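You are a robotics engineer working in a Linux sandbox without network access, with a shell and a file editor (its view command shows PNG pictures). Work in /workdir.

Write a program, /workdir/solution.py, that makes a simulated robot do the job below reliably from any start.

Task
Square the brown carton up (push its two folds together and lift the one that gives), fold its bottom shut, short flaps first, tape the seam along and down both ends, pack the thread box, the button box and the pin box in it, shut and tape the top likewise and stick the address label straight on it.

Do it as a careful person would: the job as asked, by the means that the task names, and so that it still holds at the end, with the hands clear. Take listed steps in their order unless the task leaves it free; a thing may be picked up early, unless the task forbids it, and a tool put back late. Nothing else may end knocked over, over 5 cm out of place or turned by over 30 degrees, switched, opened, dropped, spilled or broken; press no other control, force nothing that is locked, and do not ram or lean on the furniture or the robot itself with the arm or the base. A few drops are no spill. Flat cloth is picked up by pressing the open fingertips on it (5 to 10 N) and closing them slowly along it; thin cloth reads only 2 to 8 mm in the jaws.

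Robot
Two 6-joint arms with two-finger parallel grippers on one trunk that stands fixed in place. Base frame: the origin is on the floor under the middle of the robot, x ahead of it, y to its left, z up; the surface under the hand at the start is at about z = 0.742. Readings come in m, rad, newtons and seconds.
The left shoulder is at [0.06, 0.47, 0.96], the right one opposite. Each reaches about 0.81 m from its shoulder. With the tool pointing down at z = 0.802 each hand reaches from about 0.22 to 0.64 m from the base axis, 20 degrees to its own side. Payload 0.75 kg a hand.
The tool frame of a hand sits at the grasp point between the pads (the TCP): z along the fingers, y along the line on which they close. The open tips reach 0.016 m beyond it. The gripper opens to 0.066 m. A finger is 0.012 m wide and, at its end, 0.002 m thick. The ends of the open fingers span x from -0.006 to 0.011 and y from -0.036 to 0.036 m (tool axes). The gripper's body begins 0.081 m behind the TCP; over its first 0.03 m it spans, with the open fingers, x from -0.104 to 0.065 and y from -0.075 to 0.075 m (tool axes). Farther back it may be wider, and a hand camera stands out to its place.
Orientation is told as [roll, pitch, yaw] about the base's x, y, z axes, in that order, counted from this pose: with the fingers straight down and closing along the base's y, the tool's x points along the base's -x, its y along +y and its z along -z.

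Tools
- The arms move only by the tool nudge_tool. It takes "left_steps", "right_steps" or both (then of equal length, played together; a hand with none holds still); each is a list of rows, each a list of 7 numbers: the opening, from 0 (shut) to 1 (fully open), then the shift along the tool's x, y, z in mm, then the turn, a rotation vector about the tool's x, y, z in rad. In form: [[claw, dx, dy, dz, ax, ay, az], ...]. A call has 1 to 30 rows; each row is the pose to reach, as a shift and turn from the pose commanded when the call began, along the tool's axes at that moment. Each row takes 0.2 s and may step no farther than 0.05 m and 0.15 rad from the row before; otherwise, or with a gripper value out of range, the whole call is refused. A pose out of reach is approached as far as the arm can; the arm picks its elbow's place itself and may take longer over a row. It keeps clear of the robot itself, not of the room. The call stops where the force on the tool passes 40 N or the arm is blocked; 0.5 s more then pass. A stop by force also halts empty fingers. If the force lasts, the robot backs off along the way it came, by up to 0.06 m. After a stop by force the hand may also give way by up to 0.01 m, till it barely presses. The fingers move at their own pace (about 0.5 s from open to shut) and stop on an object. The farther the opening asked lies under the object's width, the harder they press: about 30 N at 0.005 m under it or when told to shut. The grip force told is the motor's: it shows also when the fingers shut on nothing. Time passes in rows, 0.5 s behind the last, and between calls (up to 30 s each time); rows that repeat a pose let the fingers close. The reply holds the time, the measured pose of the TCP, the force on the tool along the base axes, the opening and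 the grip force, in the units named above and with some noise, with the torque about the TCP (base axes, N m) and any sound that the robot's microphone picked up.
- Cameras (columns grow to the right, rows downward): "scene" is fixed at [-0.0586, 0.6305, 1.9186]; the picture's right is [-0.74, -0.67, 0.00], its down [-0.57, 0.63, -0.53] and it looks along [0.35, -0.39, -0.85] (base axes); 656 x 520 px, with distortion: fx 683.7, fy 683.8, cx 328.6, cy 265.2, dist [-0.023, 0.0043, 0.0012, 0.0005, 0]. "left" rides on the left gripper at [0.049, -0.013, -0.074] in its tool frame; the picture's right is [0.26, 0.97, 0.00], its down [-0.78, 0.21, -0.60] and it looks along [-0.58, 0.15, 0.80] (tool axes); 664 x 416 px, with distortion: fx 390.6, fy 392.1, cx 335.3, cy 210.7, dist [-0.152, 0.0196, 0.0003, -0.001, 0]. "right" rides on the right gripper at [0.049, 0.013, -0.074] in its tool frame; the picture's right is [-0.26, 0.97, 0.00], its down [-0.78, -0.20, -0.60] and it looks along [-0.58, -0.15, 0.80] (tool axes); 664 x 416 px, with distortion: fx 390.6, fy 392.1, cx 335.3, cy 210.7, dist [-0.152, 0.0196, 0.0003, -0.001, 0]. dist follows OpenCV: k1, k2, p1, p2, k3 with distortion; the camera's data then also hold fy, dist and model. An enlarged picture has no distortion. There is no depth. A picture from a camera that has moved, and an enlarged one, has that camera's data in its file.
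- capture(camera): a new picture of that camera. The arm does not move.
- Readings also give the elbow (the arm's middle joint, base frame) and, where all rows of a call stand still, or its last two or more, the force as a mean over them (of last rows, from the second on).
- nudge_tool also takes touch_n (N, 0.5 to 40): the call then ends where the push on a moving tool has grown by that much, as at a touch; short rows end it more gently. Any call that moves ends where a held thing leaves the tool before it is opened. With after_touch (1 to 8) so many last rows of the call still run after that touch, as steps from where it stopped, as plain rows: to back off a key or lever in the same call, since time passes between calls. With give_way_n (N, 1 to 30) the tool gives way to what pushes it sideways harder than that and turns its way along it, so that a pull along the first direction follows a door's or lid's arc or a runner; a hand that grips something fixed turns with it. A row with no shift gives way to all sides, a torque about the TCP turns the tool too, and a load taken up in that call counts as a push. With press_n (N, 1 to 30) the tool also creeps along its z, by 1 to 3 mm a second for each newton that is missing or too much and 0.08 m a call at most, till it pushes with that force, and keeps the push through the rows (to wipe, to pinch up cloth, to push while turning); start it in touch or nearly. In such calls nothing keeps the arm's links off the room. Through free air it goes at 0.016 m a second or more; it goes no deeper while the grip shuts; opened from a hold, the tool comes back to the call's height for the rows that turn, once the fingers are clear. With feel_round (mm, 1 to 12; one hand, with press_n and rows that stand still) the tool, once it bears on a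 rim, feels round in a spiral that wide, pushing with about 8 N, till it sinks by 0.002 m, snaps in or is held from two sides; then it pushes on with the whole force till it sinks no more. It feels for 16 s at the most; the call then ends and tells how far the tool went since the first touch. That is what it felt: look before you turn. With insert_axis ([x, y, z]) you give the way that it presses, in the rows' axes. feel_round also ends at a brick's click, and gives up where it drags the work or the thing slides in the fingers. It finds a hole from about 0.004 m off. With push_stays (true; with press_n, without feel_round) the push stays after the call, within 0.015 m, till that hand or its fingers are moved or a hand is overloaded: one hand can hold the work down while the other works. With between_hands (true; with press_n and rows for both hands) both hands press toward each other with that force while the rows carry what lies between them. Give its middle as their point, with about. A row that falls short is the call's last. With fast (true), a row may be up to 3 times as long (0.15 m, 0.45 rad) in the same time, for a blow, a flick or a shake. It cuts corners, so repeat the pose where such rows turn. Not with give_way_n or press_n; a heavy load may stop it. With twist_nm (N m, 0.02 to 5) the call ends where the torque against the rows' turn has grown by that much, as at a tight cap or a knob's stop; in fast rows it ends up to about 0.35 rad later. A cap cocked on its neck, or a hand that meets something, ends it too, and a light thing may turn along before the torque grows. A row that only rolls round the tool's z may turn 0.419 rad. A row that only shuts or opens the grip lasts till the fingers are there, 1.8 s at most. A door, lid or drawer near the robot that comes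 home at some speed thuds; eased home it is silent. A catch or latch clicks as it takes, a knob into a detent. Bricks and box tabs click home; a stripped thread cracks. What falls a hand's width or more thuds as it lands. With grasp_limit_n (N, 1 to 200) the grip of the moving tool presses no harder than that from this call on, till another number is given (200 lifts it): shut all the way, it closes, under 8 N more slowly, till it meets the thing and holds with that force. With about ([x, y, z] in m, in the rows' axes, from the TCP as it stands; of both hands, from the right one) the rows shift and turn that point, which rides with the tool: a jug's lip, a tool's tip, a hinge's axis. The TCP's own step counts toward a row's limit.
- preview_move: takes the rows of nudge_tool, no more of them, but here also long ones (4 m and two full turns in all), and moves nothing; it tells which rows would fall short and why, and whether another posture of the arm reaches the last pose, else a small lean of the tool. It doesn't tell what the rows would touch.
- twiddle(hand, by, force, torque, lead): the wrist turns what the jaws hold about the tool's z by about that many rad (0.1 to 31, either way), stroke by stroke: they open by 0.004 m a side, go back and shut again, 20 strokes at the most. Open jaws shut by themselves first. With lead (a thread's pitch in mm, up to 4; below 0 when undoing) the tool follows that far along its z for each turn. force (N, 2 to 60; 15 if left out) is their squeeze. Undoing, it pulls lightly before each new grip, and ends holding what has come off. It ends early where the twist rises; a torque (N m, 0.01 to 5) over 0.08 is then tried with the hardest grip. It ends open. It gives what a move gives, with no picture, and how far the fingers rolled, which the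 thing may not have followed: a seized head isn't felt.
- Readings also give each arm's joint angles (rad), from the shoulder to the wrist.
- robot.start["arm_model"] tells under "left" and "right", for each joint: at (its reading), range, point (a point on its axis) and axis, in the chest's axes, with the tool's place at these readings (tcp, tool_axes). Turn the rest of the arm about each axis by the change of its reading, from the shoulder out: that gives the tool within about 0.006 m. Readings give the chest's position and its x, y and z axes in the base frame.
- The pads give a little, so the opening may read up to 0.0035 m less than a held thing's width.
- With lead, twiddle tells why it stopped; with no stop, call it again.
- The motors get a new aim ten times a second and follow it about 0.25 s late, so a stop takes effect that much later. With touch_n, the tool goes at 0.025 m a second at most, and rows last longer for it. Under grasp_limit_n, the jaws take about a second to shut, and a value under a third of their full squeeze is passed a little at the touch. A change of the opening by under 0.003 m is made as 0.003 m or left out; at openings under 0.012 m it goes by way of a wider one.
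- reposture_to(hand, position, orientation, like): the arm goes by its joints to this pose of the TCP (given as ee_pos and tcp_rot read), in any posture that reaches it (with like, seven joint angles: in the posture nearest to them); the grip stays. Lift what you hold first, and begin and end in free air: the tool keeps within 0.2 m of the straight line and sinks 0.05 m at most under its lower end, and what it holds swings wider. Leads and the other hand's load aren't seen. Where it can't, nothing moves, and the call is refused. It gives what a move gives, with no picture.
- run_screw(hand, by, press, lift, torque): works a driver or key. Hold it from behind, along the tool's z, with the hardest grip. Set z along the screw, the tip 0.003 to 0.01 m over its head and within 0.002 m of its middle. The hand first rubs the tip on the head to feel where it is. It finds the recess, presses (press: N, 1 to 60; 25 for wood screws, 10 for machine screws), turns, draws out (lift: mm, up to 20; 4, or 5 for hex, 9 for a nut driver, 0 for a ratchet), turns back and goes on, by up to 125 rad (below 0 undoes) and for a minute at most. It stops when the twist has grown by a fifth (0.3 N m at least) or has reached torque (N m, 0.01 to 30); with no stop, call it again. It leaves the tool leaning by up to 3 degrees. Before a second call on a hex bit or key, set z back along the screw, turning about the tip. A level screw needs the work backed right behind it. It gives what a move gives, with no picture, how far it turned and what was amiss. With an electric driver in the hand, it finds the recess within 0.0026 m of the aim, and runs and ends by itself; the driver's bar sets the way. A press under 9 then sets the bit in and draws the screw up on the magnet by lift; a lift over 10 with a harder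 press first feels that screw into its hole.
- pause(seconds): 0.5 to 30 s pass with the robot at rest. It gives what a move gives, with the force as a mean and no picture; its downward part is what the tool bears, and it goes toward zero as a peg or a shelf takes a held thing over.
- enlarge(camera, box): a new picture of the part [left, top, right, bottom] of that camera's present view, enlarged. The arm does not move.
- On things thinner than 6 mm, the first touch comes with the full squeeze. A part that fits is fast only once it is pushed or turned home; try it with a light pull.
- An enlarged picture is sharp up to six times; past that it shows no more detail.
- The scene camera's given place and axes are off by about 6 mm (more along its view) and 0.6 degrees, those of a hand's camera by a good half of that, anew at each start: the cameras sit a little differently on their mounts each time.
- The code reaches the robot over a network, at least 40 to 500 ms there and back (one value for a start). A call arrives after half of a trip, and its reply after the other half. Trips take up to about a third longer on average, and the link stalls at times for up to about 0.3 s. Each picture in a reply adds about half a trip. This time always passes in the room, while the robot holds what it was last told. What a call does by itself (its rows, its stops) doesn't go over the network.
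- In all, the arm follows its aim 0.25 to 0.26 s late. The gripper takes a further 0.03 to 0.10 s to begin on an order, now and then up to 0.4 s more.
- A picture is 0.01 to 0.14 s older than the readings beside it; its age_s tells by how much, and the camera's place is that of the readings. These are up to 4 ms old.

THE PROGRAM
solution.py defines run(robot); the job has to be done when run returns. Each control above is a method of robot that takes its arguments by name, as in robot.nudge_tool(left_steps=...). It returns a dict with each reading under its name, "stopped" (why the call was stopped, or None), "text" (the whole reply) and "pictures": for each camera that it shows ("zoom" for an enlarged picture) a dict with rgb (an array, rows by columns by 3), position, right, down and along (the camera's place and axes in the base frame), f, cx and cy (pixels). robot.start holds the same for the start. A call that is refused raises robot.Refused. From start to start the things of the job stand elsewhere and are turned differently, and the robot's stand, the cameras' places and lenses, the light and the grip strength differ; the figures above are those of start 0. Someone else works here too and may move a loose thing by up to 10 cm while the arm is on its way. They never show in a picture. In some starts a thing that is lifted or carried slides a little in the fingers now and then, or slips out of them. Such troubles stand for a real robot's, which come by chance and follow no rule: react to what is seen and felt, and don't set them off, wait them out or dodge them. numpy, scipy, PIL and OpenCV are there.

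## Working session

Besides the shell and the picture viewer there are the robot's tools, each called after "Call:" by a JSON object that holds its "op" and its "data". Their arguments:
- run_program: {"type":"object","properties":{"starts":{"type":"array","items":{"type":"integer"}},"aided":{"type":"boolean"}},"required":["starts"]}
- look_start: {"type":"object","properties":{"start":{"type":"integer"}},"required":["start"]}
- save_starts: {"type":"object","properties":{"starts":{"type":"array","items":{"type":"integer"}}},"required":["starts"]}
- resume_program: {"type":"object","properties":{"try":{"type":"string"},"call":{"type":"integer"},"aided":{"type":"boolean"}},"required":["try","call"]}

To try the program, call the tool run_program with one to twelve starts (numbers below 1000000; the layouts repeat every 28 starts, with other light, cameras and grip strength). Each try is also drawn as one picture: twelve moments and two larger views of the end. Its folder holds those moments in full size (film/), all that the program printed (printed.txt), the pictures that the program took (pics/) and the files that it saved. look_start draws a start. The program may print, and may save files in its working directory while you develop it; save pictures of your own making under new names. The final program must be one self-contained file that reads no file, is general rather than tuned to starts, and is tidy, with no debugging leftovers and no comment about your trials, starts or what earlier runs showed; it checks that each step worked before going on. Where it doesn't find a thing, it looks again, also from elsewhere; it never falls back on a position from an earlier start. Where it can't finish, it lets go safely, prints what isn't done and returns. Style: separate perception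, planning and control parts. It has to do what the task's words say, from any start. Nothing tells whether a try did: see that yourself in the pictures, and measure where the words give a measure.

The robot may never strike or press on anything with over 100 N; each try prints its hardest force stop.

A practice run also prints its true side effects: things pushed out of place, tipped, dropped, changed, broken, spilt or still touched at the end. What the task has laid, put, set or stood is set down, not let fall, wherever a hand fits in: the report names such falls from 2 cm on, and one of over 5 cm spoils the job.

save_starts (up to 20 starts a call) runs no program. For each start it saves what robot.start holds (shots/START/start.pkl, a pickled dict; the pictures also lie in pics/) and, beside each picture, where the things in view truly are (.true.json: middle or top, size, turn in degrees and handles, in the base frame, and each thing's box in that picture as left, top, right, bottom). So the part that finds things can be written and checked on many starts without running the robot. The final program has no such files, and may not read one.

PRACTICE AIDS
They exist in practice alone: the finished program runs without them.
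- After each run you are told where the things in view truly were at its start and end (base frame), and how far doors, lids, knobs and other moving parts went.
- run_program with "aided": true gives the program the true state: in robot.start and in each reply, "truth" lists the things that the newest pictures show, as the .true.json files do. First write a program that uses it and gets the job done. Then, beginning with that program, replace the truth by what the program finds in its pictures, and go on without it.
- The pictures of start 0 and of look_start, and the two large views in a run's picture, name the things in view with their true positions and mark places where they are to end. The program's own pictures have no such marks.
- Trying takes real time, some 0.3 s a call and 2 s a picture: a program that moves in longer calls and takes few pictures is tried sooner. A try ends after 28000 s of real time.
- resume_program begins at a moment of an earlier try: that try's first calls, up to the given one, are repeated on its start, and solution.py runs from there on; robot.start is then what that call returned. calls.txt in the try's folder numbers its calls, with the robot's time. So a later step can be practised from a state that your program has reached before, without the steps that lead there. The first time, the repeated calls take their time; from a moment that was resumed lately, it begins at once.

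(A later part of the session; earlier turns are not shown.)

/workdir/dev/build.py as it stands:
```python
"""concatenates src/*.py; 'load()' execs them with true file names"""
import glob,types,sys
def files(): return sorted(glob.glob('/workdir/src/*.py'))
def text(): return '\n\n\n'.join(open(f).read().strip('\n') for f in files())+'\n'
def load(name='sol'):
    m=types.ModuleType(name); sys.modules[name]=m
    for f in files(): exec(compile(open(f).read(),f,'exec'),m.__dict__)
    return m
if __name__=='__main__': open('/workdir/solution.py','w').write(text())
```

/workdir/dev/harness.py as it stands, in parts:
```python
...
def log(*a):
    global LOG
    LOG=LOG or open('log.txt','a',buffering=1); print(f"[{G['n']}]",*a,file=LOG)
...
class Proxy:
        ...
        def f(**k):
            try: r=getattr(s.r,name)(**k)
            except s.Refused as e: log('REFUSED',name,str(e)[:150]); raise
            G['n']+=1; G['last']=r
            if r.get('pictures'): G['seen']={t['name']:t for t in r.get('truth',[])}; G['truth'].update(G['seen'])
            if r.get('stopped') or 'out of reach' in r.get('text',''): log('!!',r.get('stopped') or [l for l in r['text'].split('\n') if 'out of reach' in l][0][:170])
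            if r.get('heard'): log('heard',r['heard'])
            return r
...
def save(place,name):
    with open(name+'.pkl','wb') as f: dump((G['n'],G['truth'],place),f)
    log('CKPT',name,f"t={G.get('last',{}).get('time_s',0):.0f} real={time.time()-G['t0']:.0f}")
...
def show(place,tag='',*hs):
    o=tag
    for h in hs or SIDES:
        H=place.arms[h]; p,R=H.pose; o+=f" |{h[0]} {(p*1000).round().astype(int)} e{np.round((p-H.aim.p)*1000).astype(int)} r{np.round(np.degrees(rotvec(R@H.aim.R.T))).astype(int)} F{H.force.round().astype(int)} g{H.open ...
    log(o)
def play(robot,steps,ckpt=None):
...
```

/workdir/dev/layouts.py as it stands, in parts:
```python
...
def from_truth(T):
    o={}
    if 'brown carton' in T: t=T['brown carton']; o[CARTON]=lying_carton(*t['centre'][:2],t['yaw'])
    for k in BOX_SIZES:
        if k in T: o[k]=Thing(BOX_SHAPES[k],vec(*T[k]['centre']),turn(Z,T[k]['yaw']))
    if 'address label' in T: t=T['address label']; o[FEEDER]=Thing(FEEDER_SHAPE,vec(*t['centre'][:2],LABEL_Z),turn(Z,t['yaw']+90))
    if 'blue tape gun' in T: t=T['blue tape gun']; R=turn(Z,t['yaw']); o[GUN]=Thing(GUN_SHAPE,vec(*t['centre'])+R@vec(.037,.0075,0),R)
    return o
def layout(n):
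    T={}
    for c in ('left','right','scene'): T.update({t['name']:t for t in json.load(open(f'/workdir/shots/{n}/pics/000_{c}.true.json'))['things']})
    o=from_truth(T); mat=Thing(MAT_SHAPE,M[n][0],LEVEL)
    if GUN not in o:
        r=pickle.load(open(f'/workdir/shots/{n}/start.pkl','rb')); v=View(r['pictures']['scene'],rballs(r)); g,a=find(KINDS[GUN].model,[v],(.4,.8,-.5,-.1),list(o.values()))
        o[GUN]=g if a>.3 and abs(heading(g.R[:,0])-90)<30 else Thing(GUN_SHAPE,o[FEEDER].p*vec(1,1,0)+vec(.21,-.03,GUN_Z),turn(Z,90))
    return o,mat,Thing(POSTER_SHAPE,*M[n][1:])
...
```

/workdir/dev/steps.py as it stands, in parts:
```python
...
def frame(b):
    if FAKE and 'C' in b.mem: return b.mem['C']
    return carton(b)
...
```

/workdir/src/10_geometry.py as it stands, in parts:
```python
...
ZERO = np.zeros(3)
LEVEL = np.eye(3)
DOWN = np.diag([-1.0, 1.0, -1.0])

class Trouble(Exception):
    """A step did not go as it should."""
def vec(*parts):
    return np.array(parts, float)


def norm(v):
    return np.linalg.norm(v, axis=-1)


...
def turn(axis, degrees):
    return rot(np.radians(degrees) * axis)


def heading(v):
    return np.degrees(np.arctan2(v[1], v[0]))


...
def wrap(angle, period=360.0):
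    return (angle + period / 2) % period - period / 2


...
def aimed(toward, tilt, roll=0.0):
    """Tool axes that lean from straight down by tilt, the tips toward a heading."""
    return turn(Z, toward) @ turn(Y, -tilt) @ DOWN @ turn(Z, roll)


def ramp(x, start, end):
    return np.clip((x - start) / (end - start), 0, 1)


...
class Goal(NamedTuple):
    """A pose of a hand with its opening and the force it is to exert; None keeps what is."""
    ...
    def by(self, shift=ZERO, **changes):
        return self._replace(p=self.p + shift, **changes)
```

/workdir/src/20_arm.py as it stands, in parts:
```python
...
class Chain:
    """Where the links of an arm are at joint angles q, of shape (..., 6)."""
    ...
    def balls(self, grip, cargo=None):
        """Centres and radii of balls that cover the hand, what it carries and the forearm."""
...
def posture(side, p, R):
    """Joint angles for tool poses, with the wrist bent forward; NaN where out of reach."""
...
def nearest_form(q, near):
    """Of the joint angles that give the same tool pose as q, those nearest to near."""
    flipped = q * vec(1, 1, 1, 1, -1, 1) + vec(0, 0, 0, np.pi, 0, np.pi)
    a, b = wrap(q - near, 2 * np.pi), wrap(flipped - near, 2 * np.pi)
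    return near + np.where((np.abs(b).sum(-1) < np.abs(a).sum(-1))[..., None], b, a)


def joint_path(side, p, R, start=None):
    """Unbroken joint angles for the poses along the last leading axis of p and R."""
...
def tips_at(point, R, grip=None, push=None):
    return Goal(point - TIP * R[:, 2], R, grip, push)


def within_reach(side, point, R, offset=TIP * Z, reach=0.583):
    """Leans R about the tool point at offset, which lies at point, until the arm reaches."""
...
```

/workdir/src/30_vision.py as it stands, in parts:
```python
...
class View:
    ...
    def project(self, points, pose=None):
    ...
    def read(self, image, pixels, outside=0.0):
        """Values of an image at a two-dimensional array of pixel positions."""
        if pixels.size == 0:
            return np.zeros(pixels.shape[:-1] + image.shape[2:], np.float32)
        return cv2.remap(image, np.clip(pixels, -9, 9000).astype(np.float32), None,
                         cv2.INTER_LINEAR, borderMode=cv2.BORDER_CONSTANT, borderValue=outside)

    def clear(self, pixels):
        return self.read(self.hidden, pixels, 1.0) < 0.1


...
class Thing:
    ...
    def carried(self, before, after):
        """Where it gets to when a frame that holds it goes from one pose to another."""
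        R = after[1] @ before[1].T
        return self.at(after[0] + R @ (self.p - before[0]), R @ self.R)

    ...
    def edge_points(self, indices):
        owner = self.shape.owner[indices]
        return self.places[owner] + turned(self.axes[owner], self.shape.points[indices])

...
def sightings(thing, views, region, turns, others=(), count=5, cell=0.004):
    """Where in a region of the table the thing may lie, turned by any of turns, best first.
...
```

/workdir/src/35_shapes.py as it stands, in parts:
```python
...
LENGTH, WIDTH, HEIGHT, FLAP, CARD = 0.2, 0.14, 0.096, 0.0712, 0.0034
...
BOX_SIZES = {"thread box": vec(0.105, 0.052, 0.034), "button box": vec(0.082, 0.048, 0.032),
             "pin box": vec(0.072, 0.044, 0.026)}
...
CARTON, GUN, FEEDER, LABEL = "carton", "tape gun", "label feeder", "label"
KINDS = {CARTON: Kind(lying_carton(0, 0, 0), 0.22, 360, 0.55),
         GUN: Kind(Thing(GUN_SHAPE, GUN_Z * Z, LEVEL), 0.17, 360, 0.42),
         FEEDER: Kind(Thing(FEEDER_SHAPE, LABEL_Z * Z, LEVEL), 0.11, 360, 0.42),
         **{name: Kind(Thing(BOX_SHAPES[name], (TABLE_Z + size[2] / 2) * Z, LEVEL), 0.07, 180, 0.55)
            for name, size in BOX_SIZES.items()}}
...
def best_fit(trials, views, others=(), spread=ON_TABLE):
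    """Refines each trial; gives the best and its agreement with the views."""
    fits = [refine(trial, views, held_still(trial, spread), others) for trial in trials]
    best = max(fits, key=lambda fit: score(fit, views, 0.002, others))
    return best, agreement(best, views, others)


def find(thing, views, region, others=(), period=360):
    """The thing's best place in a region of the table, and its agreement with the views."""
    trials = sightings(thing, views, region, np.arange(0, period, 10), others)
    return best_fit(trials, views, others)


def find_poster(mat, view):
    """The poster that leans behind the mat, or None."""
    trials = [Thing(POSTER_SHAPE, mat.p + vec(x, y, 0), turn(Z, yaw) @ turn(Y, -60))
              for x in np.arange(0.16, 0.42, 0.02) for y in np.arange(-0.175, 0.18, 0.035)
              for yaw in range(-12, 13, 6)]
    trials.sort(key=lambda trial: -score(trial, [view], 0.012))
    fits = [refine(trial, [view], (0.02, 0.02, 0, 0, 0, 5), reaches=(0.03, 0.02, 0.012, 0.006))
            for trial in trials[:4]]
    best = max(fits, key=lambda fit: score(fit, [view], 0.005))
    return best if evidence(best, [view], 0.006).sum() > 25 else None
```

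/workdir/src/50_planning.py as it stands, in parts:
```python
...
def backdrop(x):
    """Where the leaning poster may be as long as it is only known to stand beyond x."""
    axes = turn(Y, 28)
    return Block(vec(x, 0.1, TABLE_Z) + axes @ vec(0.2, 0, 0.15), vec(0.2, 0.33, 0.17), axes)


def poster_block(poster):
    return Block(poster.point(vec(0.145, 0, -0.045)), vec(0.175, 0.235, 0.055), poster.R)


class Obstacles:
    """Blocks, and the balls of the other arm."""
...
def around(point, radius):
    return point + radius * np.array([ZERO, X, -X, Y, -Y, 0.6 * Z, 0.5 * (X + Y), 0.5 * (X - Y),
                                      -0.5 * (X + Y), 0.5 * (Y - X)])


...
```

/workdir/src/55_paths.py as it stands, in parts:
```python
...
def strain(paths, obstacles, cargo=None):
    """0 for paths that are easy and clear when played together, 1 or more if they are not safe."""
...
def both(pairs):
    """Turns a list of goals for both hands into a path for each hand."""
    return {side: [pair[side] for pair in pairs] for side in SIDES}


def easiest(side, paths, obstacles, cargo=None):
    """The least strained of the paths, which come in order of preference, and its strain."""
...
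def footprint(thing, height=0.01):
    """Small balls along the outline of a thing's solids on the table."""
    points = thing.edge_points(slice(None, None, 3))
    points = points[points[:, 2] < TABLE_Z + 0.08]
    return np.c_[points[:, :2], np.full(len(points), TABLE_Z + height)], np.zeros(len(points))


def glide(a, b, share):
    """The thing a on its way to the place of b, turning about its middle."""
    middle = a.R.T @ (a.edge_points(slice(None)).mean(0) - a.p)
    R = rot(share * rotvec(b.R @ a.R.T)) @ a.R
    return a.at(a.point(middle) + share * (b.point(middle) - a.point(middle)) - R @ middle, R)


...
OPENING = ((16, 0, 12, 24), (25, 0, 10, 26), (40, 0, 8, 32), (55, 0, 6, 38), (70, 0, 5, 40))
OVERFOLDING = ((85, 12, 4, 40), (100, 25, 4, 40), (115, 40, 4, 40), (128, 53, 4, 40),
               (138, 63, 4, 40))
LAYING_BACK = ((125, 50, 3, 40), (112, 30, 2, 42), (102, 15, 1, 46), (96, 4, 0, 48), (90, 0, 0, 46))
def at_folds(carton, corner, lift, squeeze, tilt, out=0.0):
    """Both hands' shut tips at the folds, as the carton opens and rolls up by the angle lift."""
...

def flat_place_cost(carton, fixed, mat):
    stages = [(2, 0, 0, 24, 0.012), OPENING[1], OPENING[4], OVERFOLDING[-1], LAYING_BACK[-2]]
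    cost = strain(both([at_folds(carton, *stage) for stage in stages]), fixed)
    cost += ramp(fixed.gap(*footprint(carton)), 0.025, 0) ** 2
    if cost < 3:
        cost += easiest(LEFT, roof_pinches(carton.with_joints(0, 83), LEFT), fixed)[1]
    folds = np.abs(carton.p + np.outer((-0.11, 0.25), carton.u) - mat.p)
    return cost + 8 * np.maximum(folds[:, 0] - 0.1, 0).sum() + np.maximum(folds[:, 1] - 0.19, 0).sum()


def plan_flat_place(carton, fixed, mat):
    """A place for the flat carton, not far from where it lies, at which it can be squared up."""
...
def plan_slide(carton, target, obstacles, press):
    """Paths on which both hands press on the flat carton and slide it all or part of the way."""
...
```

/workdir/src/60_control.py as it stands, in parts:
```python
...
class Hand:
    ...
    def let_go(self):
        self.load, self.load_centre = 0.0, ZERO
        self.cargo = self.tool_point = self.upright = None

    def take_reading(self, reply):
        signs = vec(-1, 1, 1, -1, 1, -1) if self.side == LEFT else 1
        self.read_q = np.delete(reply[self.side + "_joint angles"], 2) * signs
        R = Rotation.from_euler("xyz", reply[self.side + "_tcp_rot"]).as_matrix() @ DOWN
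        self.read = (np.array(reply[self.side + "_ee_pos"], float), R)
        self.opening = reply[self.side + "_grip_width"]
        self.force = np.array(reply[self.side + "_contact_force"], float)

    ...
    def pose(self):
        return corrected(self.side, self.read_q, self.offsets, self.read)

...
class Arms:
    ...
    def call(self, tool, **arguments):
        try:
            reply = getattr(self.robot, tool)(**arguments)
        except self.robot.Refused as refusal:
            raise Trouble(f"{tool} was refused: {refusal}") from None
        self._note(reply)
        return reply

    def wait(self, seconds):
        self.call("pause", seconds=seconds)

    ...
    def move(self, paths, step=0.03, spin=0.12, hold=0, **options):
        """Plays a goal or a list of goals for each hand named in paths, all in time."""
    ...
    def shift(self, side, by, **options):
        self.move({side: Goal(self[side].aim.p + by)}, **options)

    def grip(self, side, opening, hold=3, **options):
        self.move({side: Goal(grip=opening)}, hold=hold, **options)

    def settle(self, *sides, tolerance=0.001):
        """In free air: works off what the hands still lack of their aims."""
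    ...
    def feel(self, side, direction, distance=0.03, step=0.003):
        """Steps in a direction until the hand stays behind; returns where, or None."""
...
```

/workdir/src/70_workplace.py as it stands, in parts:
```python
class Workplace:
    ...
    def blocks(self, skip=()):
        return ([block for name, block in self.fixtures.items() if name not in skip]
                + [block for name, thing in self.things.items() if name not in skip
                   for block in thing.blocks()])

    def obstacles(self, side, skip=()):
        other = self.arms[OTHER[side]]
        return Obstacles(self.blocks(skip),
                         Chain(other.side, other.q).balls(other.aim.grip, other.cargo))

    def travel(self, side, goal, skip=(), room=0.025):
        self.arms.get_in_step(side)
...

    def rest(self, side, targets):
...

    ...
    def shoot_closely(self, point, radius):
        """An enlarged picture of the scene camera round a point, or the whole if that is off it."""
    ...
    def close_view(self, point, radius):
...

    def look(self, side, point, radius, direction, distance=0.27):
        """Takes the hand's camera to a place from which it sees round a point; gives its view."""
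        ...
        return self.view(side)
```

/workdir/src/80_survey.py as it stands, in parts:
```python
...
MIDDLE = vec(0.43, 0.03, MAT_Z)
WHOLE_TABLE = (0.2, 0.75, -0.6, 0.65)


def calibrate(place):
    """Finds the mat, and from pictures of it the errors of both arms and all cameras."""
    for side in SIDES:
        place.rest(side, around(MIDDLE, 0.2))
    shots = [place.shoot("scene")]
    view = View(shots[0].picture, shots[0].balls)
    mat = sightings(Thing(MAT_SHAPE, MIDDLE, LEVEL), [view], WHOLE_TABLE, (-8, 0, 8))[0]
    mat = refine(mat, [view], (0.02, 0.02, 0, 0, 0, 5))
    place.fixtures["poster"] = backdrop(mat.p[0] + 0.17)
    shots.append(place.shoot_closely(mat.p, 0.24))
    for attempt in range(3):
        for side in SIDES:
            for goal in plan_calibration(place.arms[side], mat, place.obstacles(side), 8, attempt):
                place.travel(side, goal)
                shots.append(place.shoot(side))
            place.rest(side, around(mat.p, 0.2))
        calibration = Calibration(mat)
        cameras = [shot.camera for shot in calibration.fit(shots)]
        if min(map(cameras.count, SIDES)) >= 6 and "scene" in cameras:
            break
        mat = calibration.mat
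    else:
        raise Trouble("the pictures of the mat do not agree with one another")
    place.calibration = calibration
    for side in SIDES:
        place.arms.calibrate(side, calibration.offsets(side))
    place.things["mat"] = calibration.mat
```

```bash
cd /workdir; python3 - <<'E'
p='src/35_shapes.py'; s=open(p).read()
a=s.index('def find(thing'); b=s.index('def find_poster')
s=s[:a]+'''def find(kind, views, region, others=()):
    """A thing's best place in a region of the table, and its agreement with the views."""
    trials = sightings(kind.model, views, region, np.arange(0, kind.period, 10), others)
    return best_fit(trials, views, others)


def slit_darkness(carton, views):
    """How much darker the views are where the slits between the flat carton's flaps should be."""
    across = WIDTH - LENGTH / 2 - 0.002 + np.linspace(-0.012, 0.012, 13)
    points = np.array([[carton.point(vec(s, 0.006, sign * w)) for s in across]
                       for sign in (-1, 1) for w in np.linspace(0.06, 0.11, 6)])
    total = 0.0
    for view in views:
        pixels = view.project(points)
        light = view.read(view.light, pixels)[view.clear(pixels).all(1)]
        total += np.clip(light[:, [0, -1]].min(1) - light[:, 3:-3].min(1), 0, 0.4).sum()
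    return total


def right_way_round(carton, views):
    """The flat carton looks the same when turned by half a turn, save for its slits."""
    other = carton.at(carton.p + WIDTH * carton.u, turn(Z, 180) @ carton.R)
    return max((carton, other), key=lambda trial: slit_darkness(trial, views))


'''+s[b:]
open(p,'w').write(s)

p='src/10_geometry.py'; s=open(p).read()
s=s.replace('''DOWN = np.diag''','''HOME = (ZERO, LEVEL)
DOWN = np.diag''')
open(p,'w').write(s)

p='src/60_control.py'; s=open(p).read()
s=s.replace("self.cargo = self.tool_point = self.upright = None","self.held = self.cargo = self.tool_point = self.upright = None")
s+='''
    def trim(self, side, normal=ZERO, tolerance=0.002):
        """Works off what the tool point lacks of its aim, save along a normal on which it bears."""
        hand = self[side]
        for _ in range(3):
            error = hand.point(hand.aim[:2]) - hand.point()
            error -= normal * (error @ normal)
            if norm(error) < tolerance:
                return
            shifted = posture(side, hand.aim.p + 0.9 * error * min(1, 0.015 / norm(error)), hand.aim.R)
            hand.bias = hand.bias + np.nan_to_num(nearest_form(shifted, hand.q) - hand.aimed_q)
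            self.move({side: hand.aim})
'''
open(p,'w').write(s)

p='src/70_workplace.py'; s=open(p).read()
s=s.replace('''    def obstacles(self''','''    def others(self, name):
        return [thing for other, thing in self.things.items() if other != name]

    def fixed(self, *also):
        """What the hands must keep clear of wherever they work, the table aside."""
        return Obstacles(self.blocks([name for name in ("table", "mat", CARTON, *BOX_SIZES)
                                      if name not in also]))

    def take_up(self, side, name, balls):
        """Notes that a hand holds a thing, which the balls cover in its own frame."""
        hand = self.arms[side]
        hand.hold(self.things.pop(name), balls)

    def put_down(self, side, name):
        hand = self.arms[side]
        self.things[name] = hand.held.carried(HOME, hand.pose)
        hand.let_go()

    def obstacles(self''',1)
open(p,'w').write(s)
p='src/60_control.py'; s=open(p).read()
s=s.replace('''    def take_reading''','''    def hold(self, thing, balls):
        """Notes where the held thing is now; the balls cover it in its own frame."""
        self.held = thing.carried(self.pose, HOME)
        self.cargo = np.c_[self.held.p + balls[:, :3] @ self.held.R.T, balls[:, 3]]

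    def take_reading''',1)
open(p,'w').write(s)

p='src/55_paths.py'; s=open(p).read()
a=s.index('def flat_place_cost'); b=s.index('    cost += ramp(fixed.gap(*footprint(carton))')
s=s[:a]+'''def squaring_paths(carton):
    stages = [(2, 0, 0, 24, 0.012), OPENING[1], OPENING[4], OVERFOLDING[-1], LAYING_BACK[-2]]
    return both([at_folds(carton, *stage) for stage in stages])


def flat_place_cost(carton, fixed, mat):
    cost = strain(squaring_paths(carton), fixed)
'''+s[b:]
s+='''

def room_needed(carton, target):
    """Balls that cover where the flat carton slides and where the left hand works on it."""
    path = squaring_paths(target)[LEFT]
    q = joint_path(LEFT, np.array([goal.p for goal in path]), np.array([goal.R for goal in path]))
    centres, radii = Chain(LEFT, q).balls(0.0)
    swept = [footprint(glide(carton, target, share)) for share in np.linspace(0, 1, 9)]
    return (np.vstack([*centres] + [balls[0] for balls in swept]),
            np.concatenate([radii] * len(q) + [balls[1] for balls in swept]))


# ---- the boxes ----

def box_balls(name):
    length, width, height = BOX_SIZES[name]
    return np.array([(x, 0, 0, np.hypot(width, height) / 2)
                     for x in np.linspace(-1, 1, 3) * (length - width) / 2])


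def box_grasps(box, size, along, tilts):
    """Paths down to a box from either end, to take it so far along from its middle."""
    for tilt, sign in itertools.product(tilts, (1, -1)):
        ahead = sign * box.R[:, 0]
        point = box.p + along * ahead + (size[2] / 2 - 0.016) * Z
        goal = tips_at(point, within_reach(LEFT, point + 0.06 * Z, aimed(heading(ahead), tilt), reach=0.595), 1.0, ZERO)
        yield [goal.by(0.06 * Z), goal]


def plan_parking(box, hand, keep_clear, obstacles, mat):
    """A path on which the hand sets the box that it holds down out of the way."""
    trials = [box.at(vec(x, y, box.p[2]), turn(Z, angle) @ box.R)
              for x in np.arange(mat.p[0] - 0.09, 0.62, 0.025)
              for y in np.arange(0.28, mat.p[1] + 0.54, 0.025) for angle in range(-60, 61, 30)]
    trials.sort(key=lambda trial: norm(trial.p - box.p) + 0.1 * np.abs(trial.R[1, 0]))
    for room in (0.04, 0.02):
        for trial in trials:
            if min(Obstacles(trial.blocks()).gap(*keep_clear) + 0.015, obstacles.gap(*footprint(trial))) > room:
                R = trial.R @ hand.held.R.T
                goal = Goal(trial.p - R @ hand.held.p, R, 1.0, ZERO)
                if strain({LEFT: [goal.by(0.05 * Z), goal]}, obstacles) < 0.2:
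                    return goal._replace(grip=None)
    raise Trouble("there is no room to set a box aside")
'''
open(p,'w').write(s)

p='src/80_survey.py'; s=open(p).read()
s=s.replace('''    place.fixtures["poster"] = backdrop(mat.p[0] + 0.17)
''','''    poster = find_poster(mat, view)
    place.fixtures["poster"] = poster_block(poster) if poster else backdrop(mat.p[0] + 0.17)
''')
s=s.replace('''WHOLE_TABLE = (0.2, 0.75, -0.6, 0.65)
''','''WHOLE_TABLE = (0.2, 0.75, -0.6, 0.65)
LOOKS = (vec(0.3, 0, -1), vec(0.2, 0.7, -1), vec(0.9, 0, -1), vec(0.2, -0.6, -1))
''')
s+='''

def scan(place):
    """Views of the whole table from the scene camera and both hands."""
    middle = place.things["mat"].p
    for side in SIDES:
        place.rest(side, around(middle, 0.2))
    views = [place.view("scene")] + [place.close_view(middle + y * Y, 0.25) for y in (-0.35, 0, 0.35)]
    for side, y in zip(SIDES, (0.35, -0.33)):
        views += [place.look(side, middle + vec(x, y, 0.02), 0.15, LOOKS[0], 0.33) for x in (-0.06, 0.14)]
    return views


def recognise(place, name, views):
    """A thing's likeliest place in the views, and whether they leave no doubt of it."""
    kind, others, fits = KINDS[name], place.others(name), []
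    if name in place.things:
        fits.append(best_fit([place.things[name]], views, others))
    if not fits or fits[0][1] < kind.least:
        thing, fit = find(kind, views, WHOLE_TABLE, others)
        fits.append((right_way_round(thing, views) if name == CARTON else thing, fit))
    thing, fit = max(fits, key=lambda entry: entry[1] - 0.05 * (entry is not fits[0]))
    print("recognise", name, thing.p.round(3), round(heading(thing.R[:, 0])), [round(float(f[1]), 2) for f in fits])
    return thing, fit >= kind.least


def locate(place, name, views):
    """Finds a thing on the table in the views; failing that, looks again from elsewhere."""
    radius = KINDS[name].radius
    thing, sure = recognise(place, name, views)
    for attempt in range(2 * len(LOOKS)):
        if sure:
            break
        if attempt % len(LOOKS) == 2:
            views = scan(place)
        else:
            side = LEFT if thing.p[1] > 0 else RIGHT
            views = [place.look(side, thing.p, radius, LOOKS[attempt % len(LOOKS)], 0.2 + radius / 2),
                     place.close_view(thing.p, radius + 0.1)] + views[:1] * (attempt > 0)
        thing, sure = recognise(place, name, views)
    if not sure:
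        raise Trouble(f"the {name} is not to be found")
    place.things[name] = thing
    return thing


def has_moved(place, name, views, tolerance=0.004):
    """Looks whether a thing still lies where it was taken to lie."""
    before = place.things[name]
    after = locate(place, name, views)
    return (norm(after.p - before.p) > tolerance
            or abs(wrap(heading(after.R[:, 0]) - heading(before.R[:, 0]), KINDS[name].period)) > 5)


def survey(place):
    views, doubtful = scan(place), []
    for name in KINDS:
        thing, sure = recognise(place, name, views)
        if sure:
            place.things[name] = thing
        else:
            doubtful.append(name)
    for name in doubtful:
        locate(place, name, views)
    del place.fixtures["clutter"]
'''
open(p,'w').write(s)
E
cat > src/82_square.py <<'E'
def take_box(place, name, along, tilts):
    """Grips a box with the left hand and lifts it off the table."""
    arms, size = place.arms, BOX_SIZES[name]
    for _ in range(5):
        path, _ = easiest(LEFT, box_grasps(place.things[name], size, along, tilts),
                          Obstacles(place.blocks(("table", "mat", name))))
        above, goal = path
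        place.travel(LEFT, above)
        if has_moved(place, name, [place.view(LEFT), place.close_view(goal.p, 0.12)], 0.0015):
            continue
        arms.move({LEFT: goal.by(0.03 * Z)})
        arms.settle(LEFT)
        arms.move({LEFT: goal}, step=0.01)
        arms.grip(LEFT, 0.0, hold=6, grasp_limit_n=12)
        place.take_up(LEFT, name, box_balls(name))
        try:
            arms.move({LEFT: goal.by(0.018 * Z, grip=0.0)}, step=0.008)
        except Stopped:
            pass
        if abs(arms[LEFT].opening - size[1]) < 0.005:
            return
        place.put_down(LEFT, name)
        arms.move({LEFT: [goal, above]}, step=0.015)
    raise Trouble(f"the {name} could not be picked up")


def set_aside(place, name, keep_clear):
    arms, box = place.arms, place.things[name]
    take_box(place, name, 0.0, (0, 10, 20))
    goal = plan_parking(box, arms[LEFT], keep_clear,
                        Obstacles(place.blocks(("table", "mat"))), place.things["mat"])
    place.travel(LEFT, goal.by(0.018 * Z), room=0.004)
    arms.move({LEFT: goal.by(0.001 * Z)}, step=0.008)
    arms.grip(LEFT, 1.0)
    place.put_down(LEFT, name)
    arms.shift(LEFT, 0.07 * Z)
    locate(place, name, [place.view(LEFT), place.close_view(goal.p, 0.12)])


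def carton_views(place, radius=0.25):
    carton = place.things[CARTON]
    return [place.close_view(carton.edge_points(slice(None)).mean(0), radius)] + [place.view(side) for side in SIDES]


def slide_flat(place, target):
    """Presses on the flat carton with both hands and slides it toward the target."""
    arms, carton = place.arms, place.things[CARTON]
    paths = plan_slide(carton, target, place.fixed(*BOX_SIZES), 6)
    for side in SIDES:
        place.rest(side, around(carton.p, 0.2))
    for side, path in paths.items():
        place.travel(side, path[0].by(0.05 * Z, push=ZERO))
    if has_moved(place, CARTON, carton_views(place), 0.01):
        return
    arms.move({side: [path[0].by(0.012 * Z, push=ZERO), path[0]] for side, path in paths.items()}, step=0.012)
    arms.move(paths, step=0.012, hold=2)
    arms.move({side: [path[-1].by(push=ZERO), path[-1].by(0.08 * Z, push=ZERO)] for side, path in paths.items()})
    for side in SIDES:
        place.rest(side, around(carton.p, 0.2))
    locate(place, CARTON, carton_views(place))


def lay_out(place):
    """Makes room, and slides the flat carton to where both hands can get at its folds."""
    mat = place.things["mat"]
    for _ in range(12):
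        carton = place.things[CARTON]
        target = plan_flat_place(carton, place.fixed(), mat)
        costs = [flat_place_cost(place_, place.fixed(), mat) for place_ in (carton, target)]
        print("lay out", carton.p.round(3), heading(carton.u), target.p.round(3), heading(target.u), costs)
        if costs[0] < costs[1] + 0.25:
            target = carton
        needed = room_needed(carton, target)
        in_the_way = [name for name in BOX_SIZES
                      if Obstacles(place.things[name].blocks()).gap(*needed) < 0.008]
        if in_the_way:
            set_aside(place, max(in_the_way, key=lambda name: place.things[name].p[1]), needed)
        elif target is carton:
            return
        else:
            slide_flat(place, target)
    raise Trouble("the flat carton could not be slid to a place with room to square it up")
E
cat >> dev/harness.py <<'E'
def truth_things():
    import layouts; return layouts.from_truth(G['truth'])
def joints(tag=''):
    T=G.get('seen',{}); c=T.get('brown carton')
    log('   true',tag,' '.join(f"{''.join(w[0] if w!='back' else 'K' for w in n.split()[2:])}={t['now']:.0f}" for n,t in sorted(T.items()) if 'now' in t and 'carton' in n and abs(t['now'])>.9 and 'back wall' not in n),(c['centre'],c['yaw'],c['tilt']) if c else '')
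def errors(place):
    T=G['truth']; o=''
    for k,n,off,da in ((CARTON,'brown carton',ZERO,0),(GUN,'blue tape gun',vec(.037,.0075,0),0),(FEEDER,'address label',ZERO,90),*((b,b,ZERO,0) for b in BOX_SIZES)):
        if k in place.things and n in T:
            t=place.things[k]; o+=f" {k.split()[0]} {((t.p-vec(*T[n]['centre'])-turn(Z,T[n]['yaw'])@off)*1000).round().astype(int)[:2]}{wrap(heading(t.R[:,0])-T[n]['yaw']-da,KINDS[k].period):.0f}"
    log('   errors',o)
E
sed -i 's/find(KINDS\[GUN\].model,/find(KINDS[GUN],/' dev/layouts.py
cat > solution.py <<'E'
import sys; sys.path.insert(0,'/workdir/dev')
from harness import *
def run(robot): play(robot,[calibrate,survey,errors,lay_out,errors])
E
cat > dev/L <<'E'
#!/bin/bash
# prints log(s) of the last N run folders
for d in $(ls -d /workdir/runs/*/ | sort -V | tail -${1:-1}); do echo "== $(basename $d)"; grep -v "${2:-^$}" $d/log.txt | cut -c1-260 | tail -${3:-60}; done
E
chmod +x dev/L; python3 -c "
import sys; sys.path.insert(0,'dev'); import harness"
```

```text
(no output)
```

Call:
{"op": "run_program", "data": {"starts": [0,13], "aided": true}}

```text
start 0: the program ran to its end; ended at 217 s after 98 calls; force stops 0; side effects: none; picture: runs/060_start0/film.png
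truly, at the start (base frame, m): brown carton middle [0.413, 0.12, 0.744], turned -90.0 degrees; thread box middle [0.337, 0.288, 0.758], turned 83.0 degrees; brown carton inside top [0.371, 0.12, 0.815], turned -90.0 degrees; button box middle [0.541, 0.365, 0.756], turned -105.0 degrees; pin box middle [0.332, 0.458, 0.753], turned 19.0 degrees; address label middle [0.343, -0.24, 0.815], turned -90.0 degrees; brown carton back bottom flap middle [0.329, -0.02, 0.753], turned to 0.0 degrees (shut 90.0, open 0.0); brown carton back wall middle [0.413, -0.02, 0.753], turned to 178.0 degrees (shut 90.0, open 0.0); brown carton back top flap middle [0.497, -0.02, 0.753], turned to 0.0 degrees (shut 90.0, open 0.0); brown carton front bottom flap middle [0.329, 0.12, 0.744], turned to 0.0 degrees (shut 90.0, open 0.0); brown carton left bottom flap middle [0.333, 0.15, 0.75], turned to 0.0 degrees (shut 90.0, open 0.0); brown carton left wall middle [0.413, 0.15, 0.75], turned to 2.0 degrees (shut 90.0, open 0.0); label feeder middle [0.376, -0.24, 0.777], turned -90.0 degrees; brown carton front top flap middle [0.497, 0.12, 0.744], turned to 0.0 degrees (shut 90.0, open 0.0); brown carton left top flap middle [0.493, 0.15, 0.75], turned to 0.0 degrees (shut 90.0, open 0.0); blue tape gun middle [0.552, -0.306, 0.769], turned 93.0 degrees
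truly, at the end (base frame, m): brown carton middle [0.48, 0.198, 0.744], turned -90.0 degrees; thread box middle [0.343, 0.364, 0.757], turned 22.0 degrees; brown carton inside top [0.438, 0.198, 0.815], turned -90.0 degrees; button box middle [0.541, 0.365, 0.756], turned -105.0 degrees; pin box middle [0.332, 0.458, 0.753], turned 19.0 degrees; address label middle [0.343, -0.24, 0.815], turned -90.0 degrees; label feeder middle [0.376, -0.24, 0.777], turned -90.0 degrees; blue tape gun middle [0.552, -0.306, 0.769], turned 93.0 degrees; brown carton left bottom flap middle [0.4, 0.229, 0.75], turned to 0.0 degrees (shut 90.0, open 0.0); brown carton front bottom flap middle [0.396, 0.199, 0.744], turned to 0.0 degrees (shut 90.0, open 0.0); brown carton left wall middle [0.48, 0.228, 0.75], turned to 2.0 degrees (shut 90.0, open 0.0)
truly, parts that move: brown carton back bottom flap turns from 90 (shut) to 0 (open) degrees: 0 at the start, 0 to 0 on the way, 0 at the end; brown carton back wall turns from 90 (shut) to 0 (open) degrees: 178 at the start, 178 to 178 on the way, 178 at the end; brown carton back top flap turns from 90 (shut) to 0 (open) degrees: 0 at the start, 0 to 0 on the way, 0 at the end; brown carton front bottom flap turns from 90 (shut) to 0 (open) degrees: 0 at the start, 0 to 0 on the way, 0 at the end; brown carton left bottom flap turns from 90 (shut) to 0 (open) degrees: 0 at the start, 0 to 0 on the way, 0 at the end; brown carton left wall turns from 90 (shut) to 0 (open) degrees: 2 at the start, 2 to 2 on the way, 2 at the end; brown carton front top flap turns from 90 (shut) to 0 (open) degrees: 0 at the start, 0 to 0 on the way, 0 at the end; brown carton left top flap turns from 90 (shut) to 0 (open) degrees: 0 at the start, 0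 to 0 on the way, 0 at the end

start 13: the program ran to its end; ended at 399 s after 158 calls; force stops 0; side effects: none; picture: runs/060_start13/film.png
truly, at the start (base frame, m): brown carton middle [0.397, 0.148, 0.744], turned 2.0 degrees; thread box middle [0.38, 0.367, 0.757], turned -45.0 degrees; brown carton inside top [0.398, 0.106, 0.815], turned 2.0 degrees; button box middle [0.61, 0.355, 0.756], turned -111.0 degrees; pin box middle [0.405, 0.516, 0.753], turned 100.0 degrees; address label middle [0.338, -0.191, 0.815], turned -117.0 degrees; brown carton left bottom flap middle [0.369, 0.067, 0.75], turned to 0.0 degrees (shut 90.0, open 0.0); brown carton front bottom flap middle [0.399, 0.064, 0.744], turned to 0.0 degrees (shut 90.0, open 0.0); brown carton left wall middle [0.367, 0.147, 0.75], turned to 2.0 degrees (shut 90.0, open 0.0); label feeder middle [0.368, -0.206, 0.777], turned -117.0 degrees; brown carton left top flap middle [0.364, 0.227, 0.75], turned to 0.0 degrees (shut 90.0, open 0.0); brown carton front top flap middle [0.394, 0.232, 0.744], turned to 0.0 degrees (shut 90.0, open 0.0); brown carton back top flap middle [0.534, 0.236, 0.753], turned to 0.0 degrees (shut 90.0, open 0.0); brown carton back bottom flap middle [0.539, 0.068, 0.753], turned to 0.0 degrees (shut 90.0, open 0.0); brown carton back wall middle [0.536, 0.152, 0.753], turned to 178.0 degrees (shut 90.0, open 0.0); brown carton right bottom flap middle [0.569, 0.073, 0.746], turned to -0.0 degrees (shut 90.0, open 0.0)
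truly, at the end (base frame, m): brown carton middle [0.461, 0.218, 0.744], turned -89.0 degrees; thread box middle [0.32, 0.381, 0.757], turned 14.0 degrees; brown carton inside top [0.419, 0.217, 0.815], turned -89.0 degrees; button box middle [0.595, 0.389, 0.756], turned -171.0 degrees; pin box middle [0.405, 0.516, 0.753], turned 100.0 degrees; address label middle [0.338, -0.191, 0.815], turned -117.0 degrees; brown carton left bottom flap middle [0.381, 0.247, 0.75], turned to 0.0 degrees (shut 90.0, open 0.0); label feeder middle [0.368, -0.206, 0.777], turned -117.0 degrees; brown carton front bottom flap middle [0.378, 0.217, 0.744], turned to 0.1 degrees (shut 90.0, open 0.0); brown carton left wall middle [0.461, 0.248, 0.75], turned to 2.0 degrees (shut 90.0, open 0.0); blue tape gun middle [0.546, -0.3, 0.769], turned 94.0 degrees; brown carton left top flap middle [0.541, 0.249, 0.75], turned to -0.0 degrees (shut 90.0, open 0.0); brown carton front top flap middle [0.545, 0.219, 0.744], turned to 0.0 degrees (shut 90.0, open 0.0)
truly, parts that move: brown carton left bottom flap turns from 90 (shut) to 0 (open) degrees: 0 at the start, 0 to 0 on the way, 0 at the end; brown carton front bottom flap turns from 90 (shut) to 0 (open) degrees: 0 at the start, 0 to 0.1 on the way, 0.1 at the end; brown carton left wall turns from 90 (shut) to 0 (open) degrees: 2 at the start, 2 to 2 on the way, 2 at the end; brown carton left top flap turns from 90 (shut) to 0 (open) degrees: 0 at the start, 0 to 0 on the way, -0 at the end; brown carton front top flap turns from 90 (shut) to 0 (open) degrees: 0 at the start, 0 to 0 on the way, 0 at the end; brown carton back top flap turns from 90 (shut) to 0 (open) degrees: 0 at the start, 0 to 0 on the way, -0 at the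 end; brown carton back bottom flap turns from 90 (shut) to 0 (open) degrees: 0 at the start, 0 to 0.5 on the way, 0.4 at the end; brown carton back wall turns from 90 (shut) to 0 (open) degrees: 178 at the start, 178 to 178 on the way, 178 at the end
```

```bash
cd /workdir; dev/L 2
```

```text
== 060_start0
[50] CKPT calibrate t=128 real=74
[65] recognise carton [0.414 0.115 0.745] -89 [0.77]
[65] recognise tape gun [ 0.54  -0.275  0.769] 92 [0.57]
[65] recognise label feeder [ 0.342 -0.244  0.816] 0 [0.81]
[65] recognise thread box [0.339 0.284 0.757] 83 [0.72]
[65] recognise button box [0.543 0.36  0.756] 74 [0.92]
[65] recognise pin box [0.334 0.454 0.753] 19 [0.89]
[65] CKPT survey t=0 real=90
[65]    errors  carton [ 1 -5]1 tape [-3 -6]-1 label [-1 -4]-0 thread [ 2 -4]-0 button [ 2 -5]-1 pin [ 2 -4]-0
[65] CKPT errors t=0 real=90
[65] lay out [0.414 0.115 0.745] -88.9319975432885 [0.48  0.2   0.745] -90.0 [np.float64(3.4178249577870314), np.float64(0.28272539633233884)]
[69] recognise thread box [0.338 0.285 0.757] 83 [0.9]
[82] recognise thread box [0.347 0.359 0.757] 22 [0.78]
[82] lay out [0.414 0.115 0.745] -88.9319975432885 [0.48  0.2   0.745] -90.0 [np.float64(3.4178249577870314), np.float64(0.28272539633233884)]
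[89] recognise carton [0.414 0.115 0.745] -90 [0.81]
[98] recognise carton [0.481 0.193 0.745] -89 [0.05, 0.77]
[98] lay out [0.481 0.193 0.745] -89.12544993719764 [0.48  0.2   0.745] -90.0 [np.float64(0.27497167787661314), np.float64(0.28272539633233884)]
[98] CKPT lay_out t=0 real=142
[98]    errors  carton [ 1 -5]1 tape [-3 -6]-1 label [-1 -4]-0 thread [ 4 -5]0 button [ 2 -5]-1 pin [ 2 -4]-0
[98] CKPT errors t=0 real=142
== 060_start13
[54] CKPT calibrate t=160 real=90
[68] recognise carton [0.4   0.148 0.745] 1 [0.77]
[68] recognise tape gun [ 0.533 -0.265  0.769] 93 [0.49]
[68] recognise label feeder [ 0.339 -0.191  0.816] -28 [0.61]
[68] recognise thread box [0.384 0.365 0.757] 134 [0.91]
[68] recognise button box [0.612 0.353 0.756] 69 [0.91]
[68] recognise pin box [0.41  0.515 0.753] 98 [0.89]
[68] CKPT survey t=0 real=107
[68]    errors  carton [3 0]-1 tape [-3 -1]-1 label [1 0]-1 thread [ 4 -2]-1 button [ 2 -2]0 pin [ 5 -1]-2
[68] CKPT errors t=0 real=107
[68] lay out [0.4   0.148 0.745] 1.337342037767094 [0.46  0.22  0.745] -90.0 [np.float64(21.2792155188676), np.float64(0.25766213609415695)]
[71] recognise thread box [0.385 0.365 0.757] 135 [0.63]
[85] recognise thread box [0.324 0.38  0.757] -166 [0.41, 0.41]
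[88] recognise thread box [0.325 0.379 0.757] -166 [0.94]
[88] lay out [0.4   0.148 0.745] 1.337342037767094 [0.46  0.22  0.745] -90.0 [np.float64(21.2792155188676), np.float64(0.25766213609415695)]
[91] recognise button box [0.614 0.351 0.756] 69 [0.88]
[94] recognise button box [0.613 0.351 0.756] 69 [0.89]
[107] recognise button box [0.599 0.385 0.756] 9 [0.98]
[107] lay out [0.4   0.148 0.745] 1.337342037767094 [0.46  0.22  0.745] -90.0 [np.float64(21.2792155188676), np.float64(0.25766213609415695)]
[115] recognise carton [0.4   0.149 0.745] 1 [0.8]
[125] recognise carton [0.425 0.204 0.745] -52 [0.05, 0.91]
[125] lay out [0.425 0.204 0.745] -52.22993967297924 [0.46  0.22  0.745] -90.0 [np.float64(20.50539464312242), np.float64(0.25766213609415695)]
[133] recognise carton [0.424 0.203 0.745] -52 [0.92]
[141] recognise carton [0.463 0.212 0.745] -86 [0.1, 0.91]
[141] lay out [0.463 0.212 0.745] -86.23469877431853 [0.46  0.22  0.745] -90.0 [np.float64(0.9224920454919912), np.float64(0.25766213609415695)]
[149] recognise carton [0.463 0.211 0.745] -86 [0.9]
[158] recognise carton [0.464 0.218 0.745] -89 [0.9]
[158] lay out [0.464 0.218 0.745] -89.39523750539855 [0.46  0.22  0.745] -90.0 [np.float64(0.33871980655564526), np.float64(0.25766213609415695)]
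[158] CKPT lay_out t=0 real=246
[158]    errors  carton [3 0]-0 tape [-3 -1]-1 label [1 0]-1 thread [ 5 -2]-0 button [ 4 -4]-0 pin [ 5 -1]-2
[158] CKPT errors t=0 real=246
```

```bash
cd /workdir
cat > solution.py <<'E'
import sys; sys.path.insert(0,'/workdir/dev')
from harness import *
def S(p,tag):
    p.arms.call('capture',camera='scene'); show(p,tag); joints()
def sq(place):
    arms,carton=place.arms,place.things[CARTON]; u=carton.u
    ready=at_folds(carton,2,0,0,24,0.007)
    for s in SIDES: place.travel(s,ready[s].by(.06*Z))
    has_moved(place,CARTON,carton_views(place))
    arms.move({s:ready[s].by(.012*Z) for s in SIDES}); arms.settle(*SIDES); show(place,'settled')
    z={}
    for s in SIDES:
        p=arms.feel(s,-Z); z[s]=p[2]+TIP*arms[s].pose[1][2,2]; log(s,'touch',z[s])
        arms.move({s:Goal(vec(*ready[s].p[:2],p[2]+(.005 if s==RIGHT else 0)),push=-3*Z if s==LEFT else ZERO)})
    arms.settle(RIGHT,tolerance=.0007); show(place,'hover')
    L,R=arms[LEFT].aim,arms[RIGHT].aim
    L=L.by(.007*u); R=R.by(-.007*u)
    for F,dz in ((3,0),(8,0),(14,0),(14,.004),(14,.008),(18,.012),(18,.02),(14,.03)):
        arms.move({LEFT:L.by(push=F*u-3*Z),RIGHT:R.by(dz*Z,push=-F*u)},step=.004); S(place,f'F{F} z{dz}')
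    save(place,'open')
    for st in OPENING+OVERFOLDING:
        arms.move(at_folds(carton,*st),step=.01); S(place,str(st))
    arms.wait(10); place.shoot_closely(carton.p,.25)
    for st in LAYING_BACK:
        arms.move(at_folds(carton,*st),step=.01); S(place,str(st))
    arms.move({s:g.by(.01*Z) for s,g in at_folds(carton,85,0,0,44,.035).items()},step=.01); S(place,'out'); place.shoot_closely(carton.p,.25)
def run(robot): play(robot,[sq],'060_start0/lay_out')
E
```

```text
(no output)
```

Call:
{"op": "resume_program", "data": {"try": "060_start0", "call": 98, "aided": true}}

```text
start 0: the program ran to its end; ended at 293 s after 77 calls; force stops 0; side effects: none; picture: runs/061_start0/film.png
truly, at the start (base frame, m): brown carton middle [0.413, 0.12, 0.744], turned -90.0 degrees; thread box middle [0.337, 0.288, 0.758], turned 83.0 degrees; brown carton inside top [0.371, 0.12, 0.815], turned -90.0 degrees; button box middle [0.541, 0.365, 0.756], turned -105.0 degrees; pin box middle [0.332, 0.458, 0.753], turned 19.0 degrees; address label middle [0.343, -0.24, 0.815], turned -90.0 degrees; brown carton back bottom flap middle [0.329, -0.02, 0.753], turned to 0.0 degrees (shut 90.0, open 0.0); brown carton back wall middle [0.413, -0.02, 0.753], turned to 178.0 degrees (shut 90.0, open 0.0); brown carton back top flap middle [0.497, -0.02, 0.753], turned to 0.0 degrees (shut 90.0, open 0.0); brown carton front bottom flap middle [0.329, 0.12, 0.744], turned to 0.0 degrees (shut 90.0, open 0.0); brown carton left bottom flap middle [0.333, 0.15, 0.75], turned to 0.0 degrees (shut 90.0, open 0.0); brown carton left wall middle [0.413, 0.15, 0.75], turned to 2.0 degrees (shut 90.0, open 0.0); label feeder middle [0.376, -0.24,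 0.777], turned -90.0 degrees; brown carton front top flap middle [0.497, 0.12, 0.744], turned to 0.0 degrees (shut 90.0, open 0.0); brown carton left top flap middle [0.493, 0.15, 0.75], turned to 0.0 degrees (shut 90.0, open 0.0); blue tape gun middle [0.552, -0.306, 0.769], turned 93.0 degrees
truly, at the end (base frame, m): brown carton middle [0.483, 0.195, 0.744], turned -90.0 degrees; thread box middle [0.343, 0.364, 0.757], turned 22.0 degrees; button box middle [0.541, 0.365, 0.756], turned -105.0 degrees; pin box middle [0.332, 0.458, 0.753], turned 19.0 degrees; address label middle [0.343, -0.24, 0.815], turned -90.0 degrees; brown carton left wall middle [0.483, 0.298, 0.816], turned to 90.8 degrees (shut 90.0, open 0.0); brown carton left bottom flap middle [0.403, 0.299, 0.816], turned to 0.0 degrees (shut 90.0, open 0.0); brown carton right wall middle [0.482, 0.095, 0.816], turned to 90.8 degrees (shut 90.0, open 0.0); brown carton left top flap middle [0.563, 0.298, 0.816], turned to 0.0 degrees (shut 90.0, open 0.0); brown carton right top flap middle [0.562, 0.094, 0.816], turned to -0.0 degrees (shut 90.0, open 0.0); brown carton right bottom flap middle [0.402, 0.095, 0.816], turned to -0.0 degrees (shut 90.0, open 0.0); brown carton back wall middle [0.483, 0.198, 0.887], turned to 89.2 degrees (shut 90.0, open 0.0); brown carton front bottom flap middle [0.399, 0.196, 0.744], turned to 0.0 degrees (shut 90.0, open 0.0); brown carton front top flap middle [0.567, 0.195, 0.744], turned to 0.0 degrees (shut 90.0, open 0.0); brown carton back top flap middle [0.567, 0.197, 0.887], turned to 0.0 degrees (shut 90.0, open 0.0); brown carton back bottom flap middle [0.399, 0.198, 0.887], turned to 0.0 degrees (shut 90.0, open 0.0)
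truly, parts that move: brown carton back bottom flap turns from 90 (shut) to 0 (open) degrees: 0 at the start, 0 to 0 on the way, 0 at the end; brown carton back wall turns from 90 (shut) to 0 (open) degrees: 178 at the start, 45 to 178 on the way, 89.2 at the end; brown carton back top flap turns from 90 (shut) to 0 (open) degrees: 0 at the start, 0 to 0 on the way, 0 at the end; brown carton front bottom flap turns from 90 (shut) to 0 (open) degrees: 0 at the start, 0 to 0.1 on the way, 0 at the end; brown carton left bottom flap turns from 90 (shut) to 0 (open) degrees: 0 at the start, 0 to 0 on the way, 0 at the end; brown carton left wall turns from 90 (shut) to 0 (open) degrees: 2 at the start, 2 to 135 on the way, 90.8 at the end; brown carton front top flap turns from 90 (shut) to 0 (open) degrees: 0 at the start, 0 to 0.1 on the way, 0 at the end; brown carton left top flap turns from 90 (shut) to 0 (open) degrees: 0 at the start, 0 to 0 on the way, 0 at the end
```

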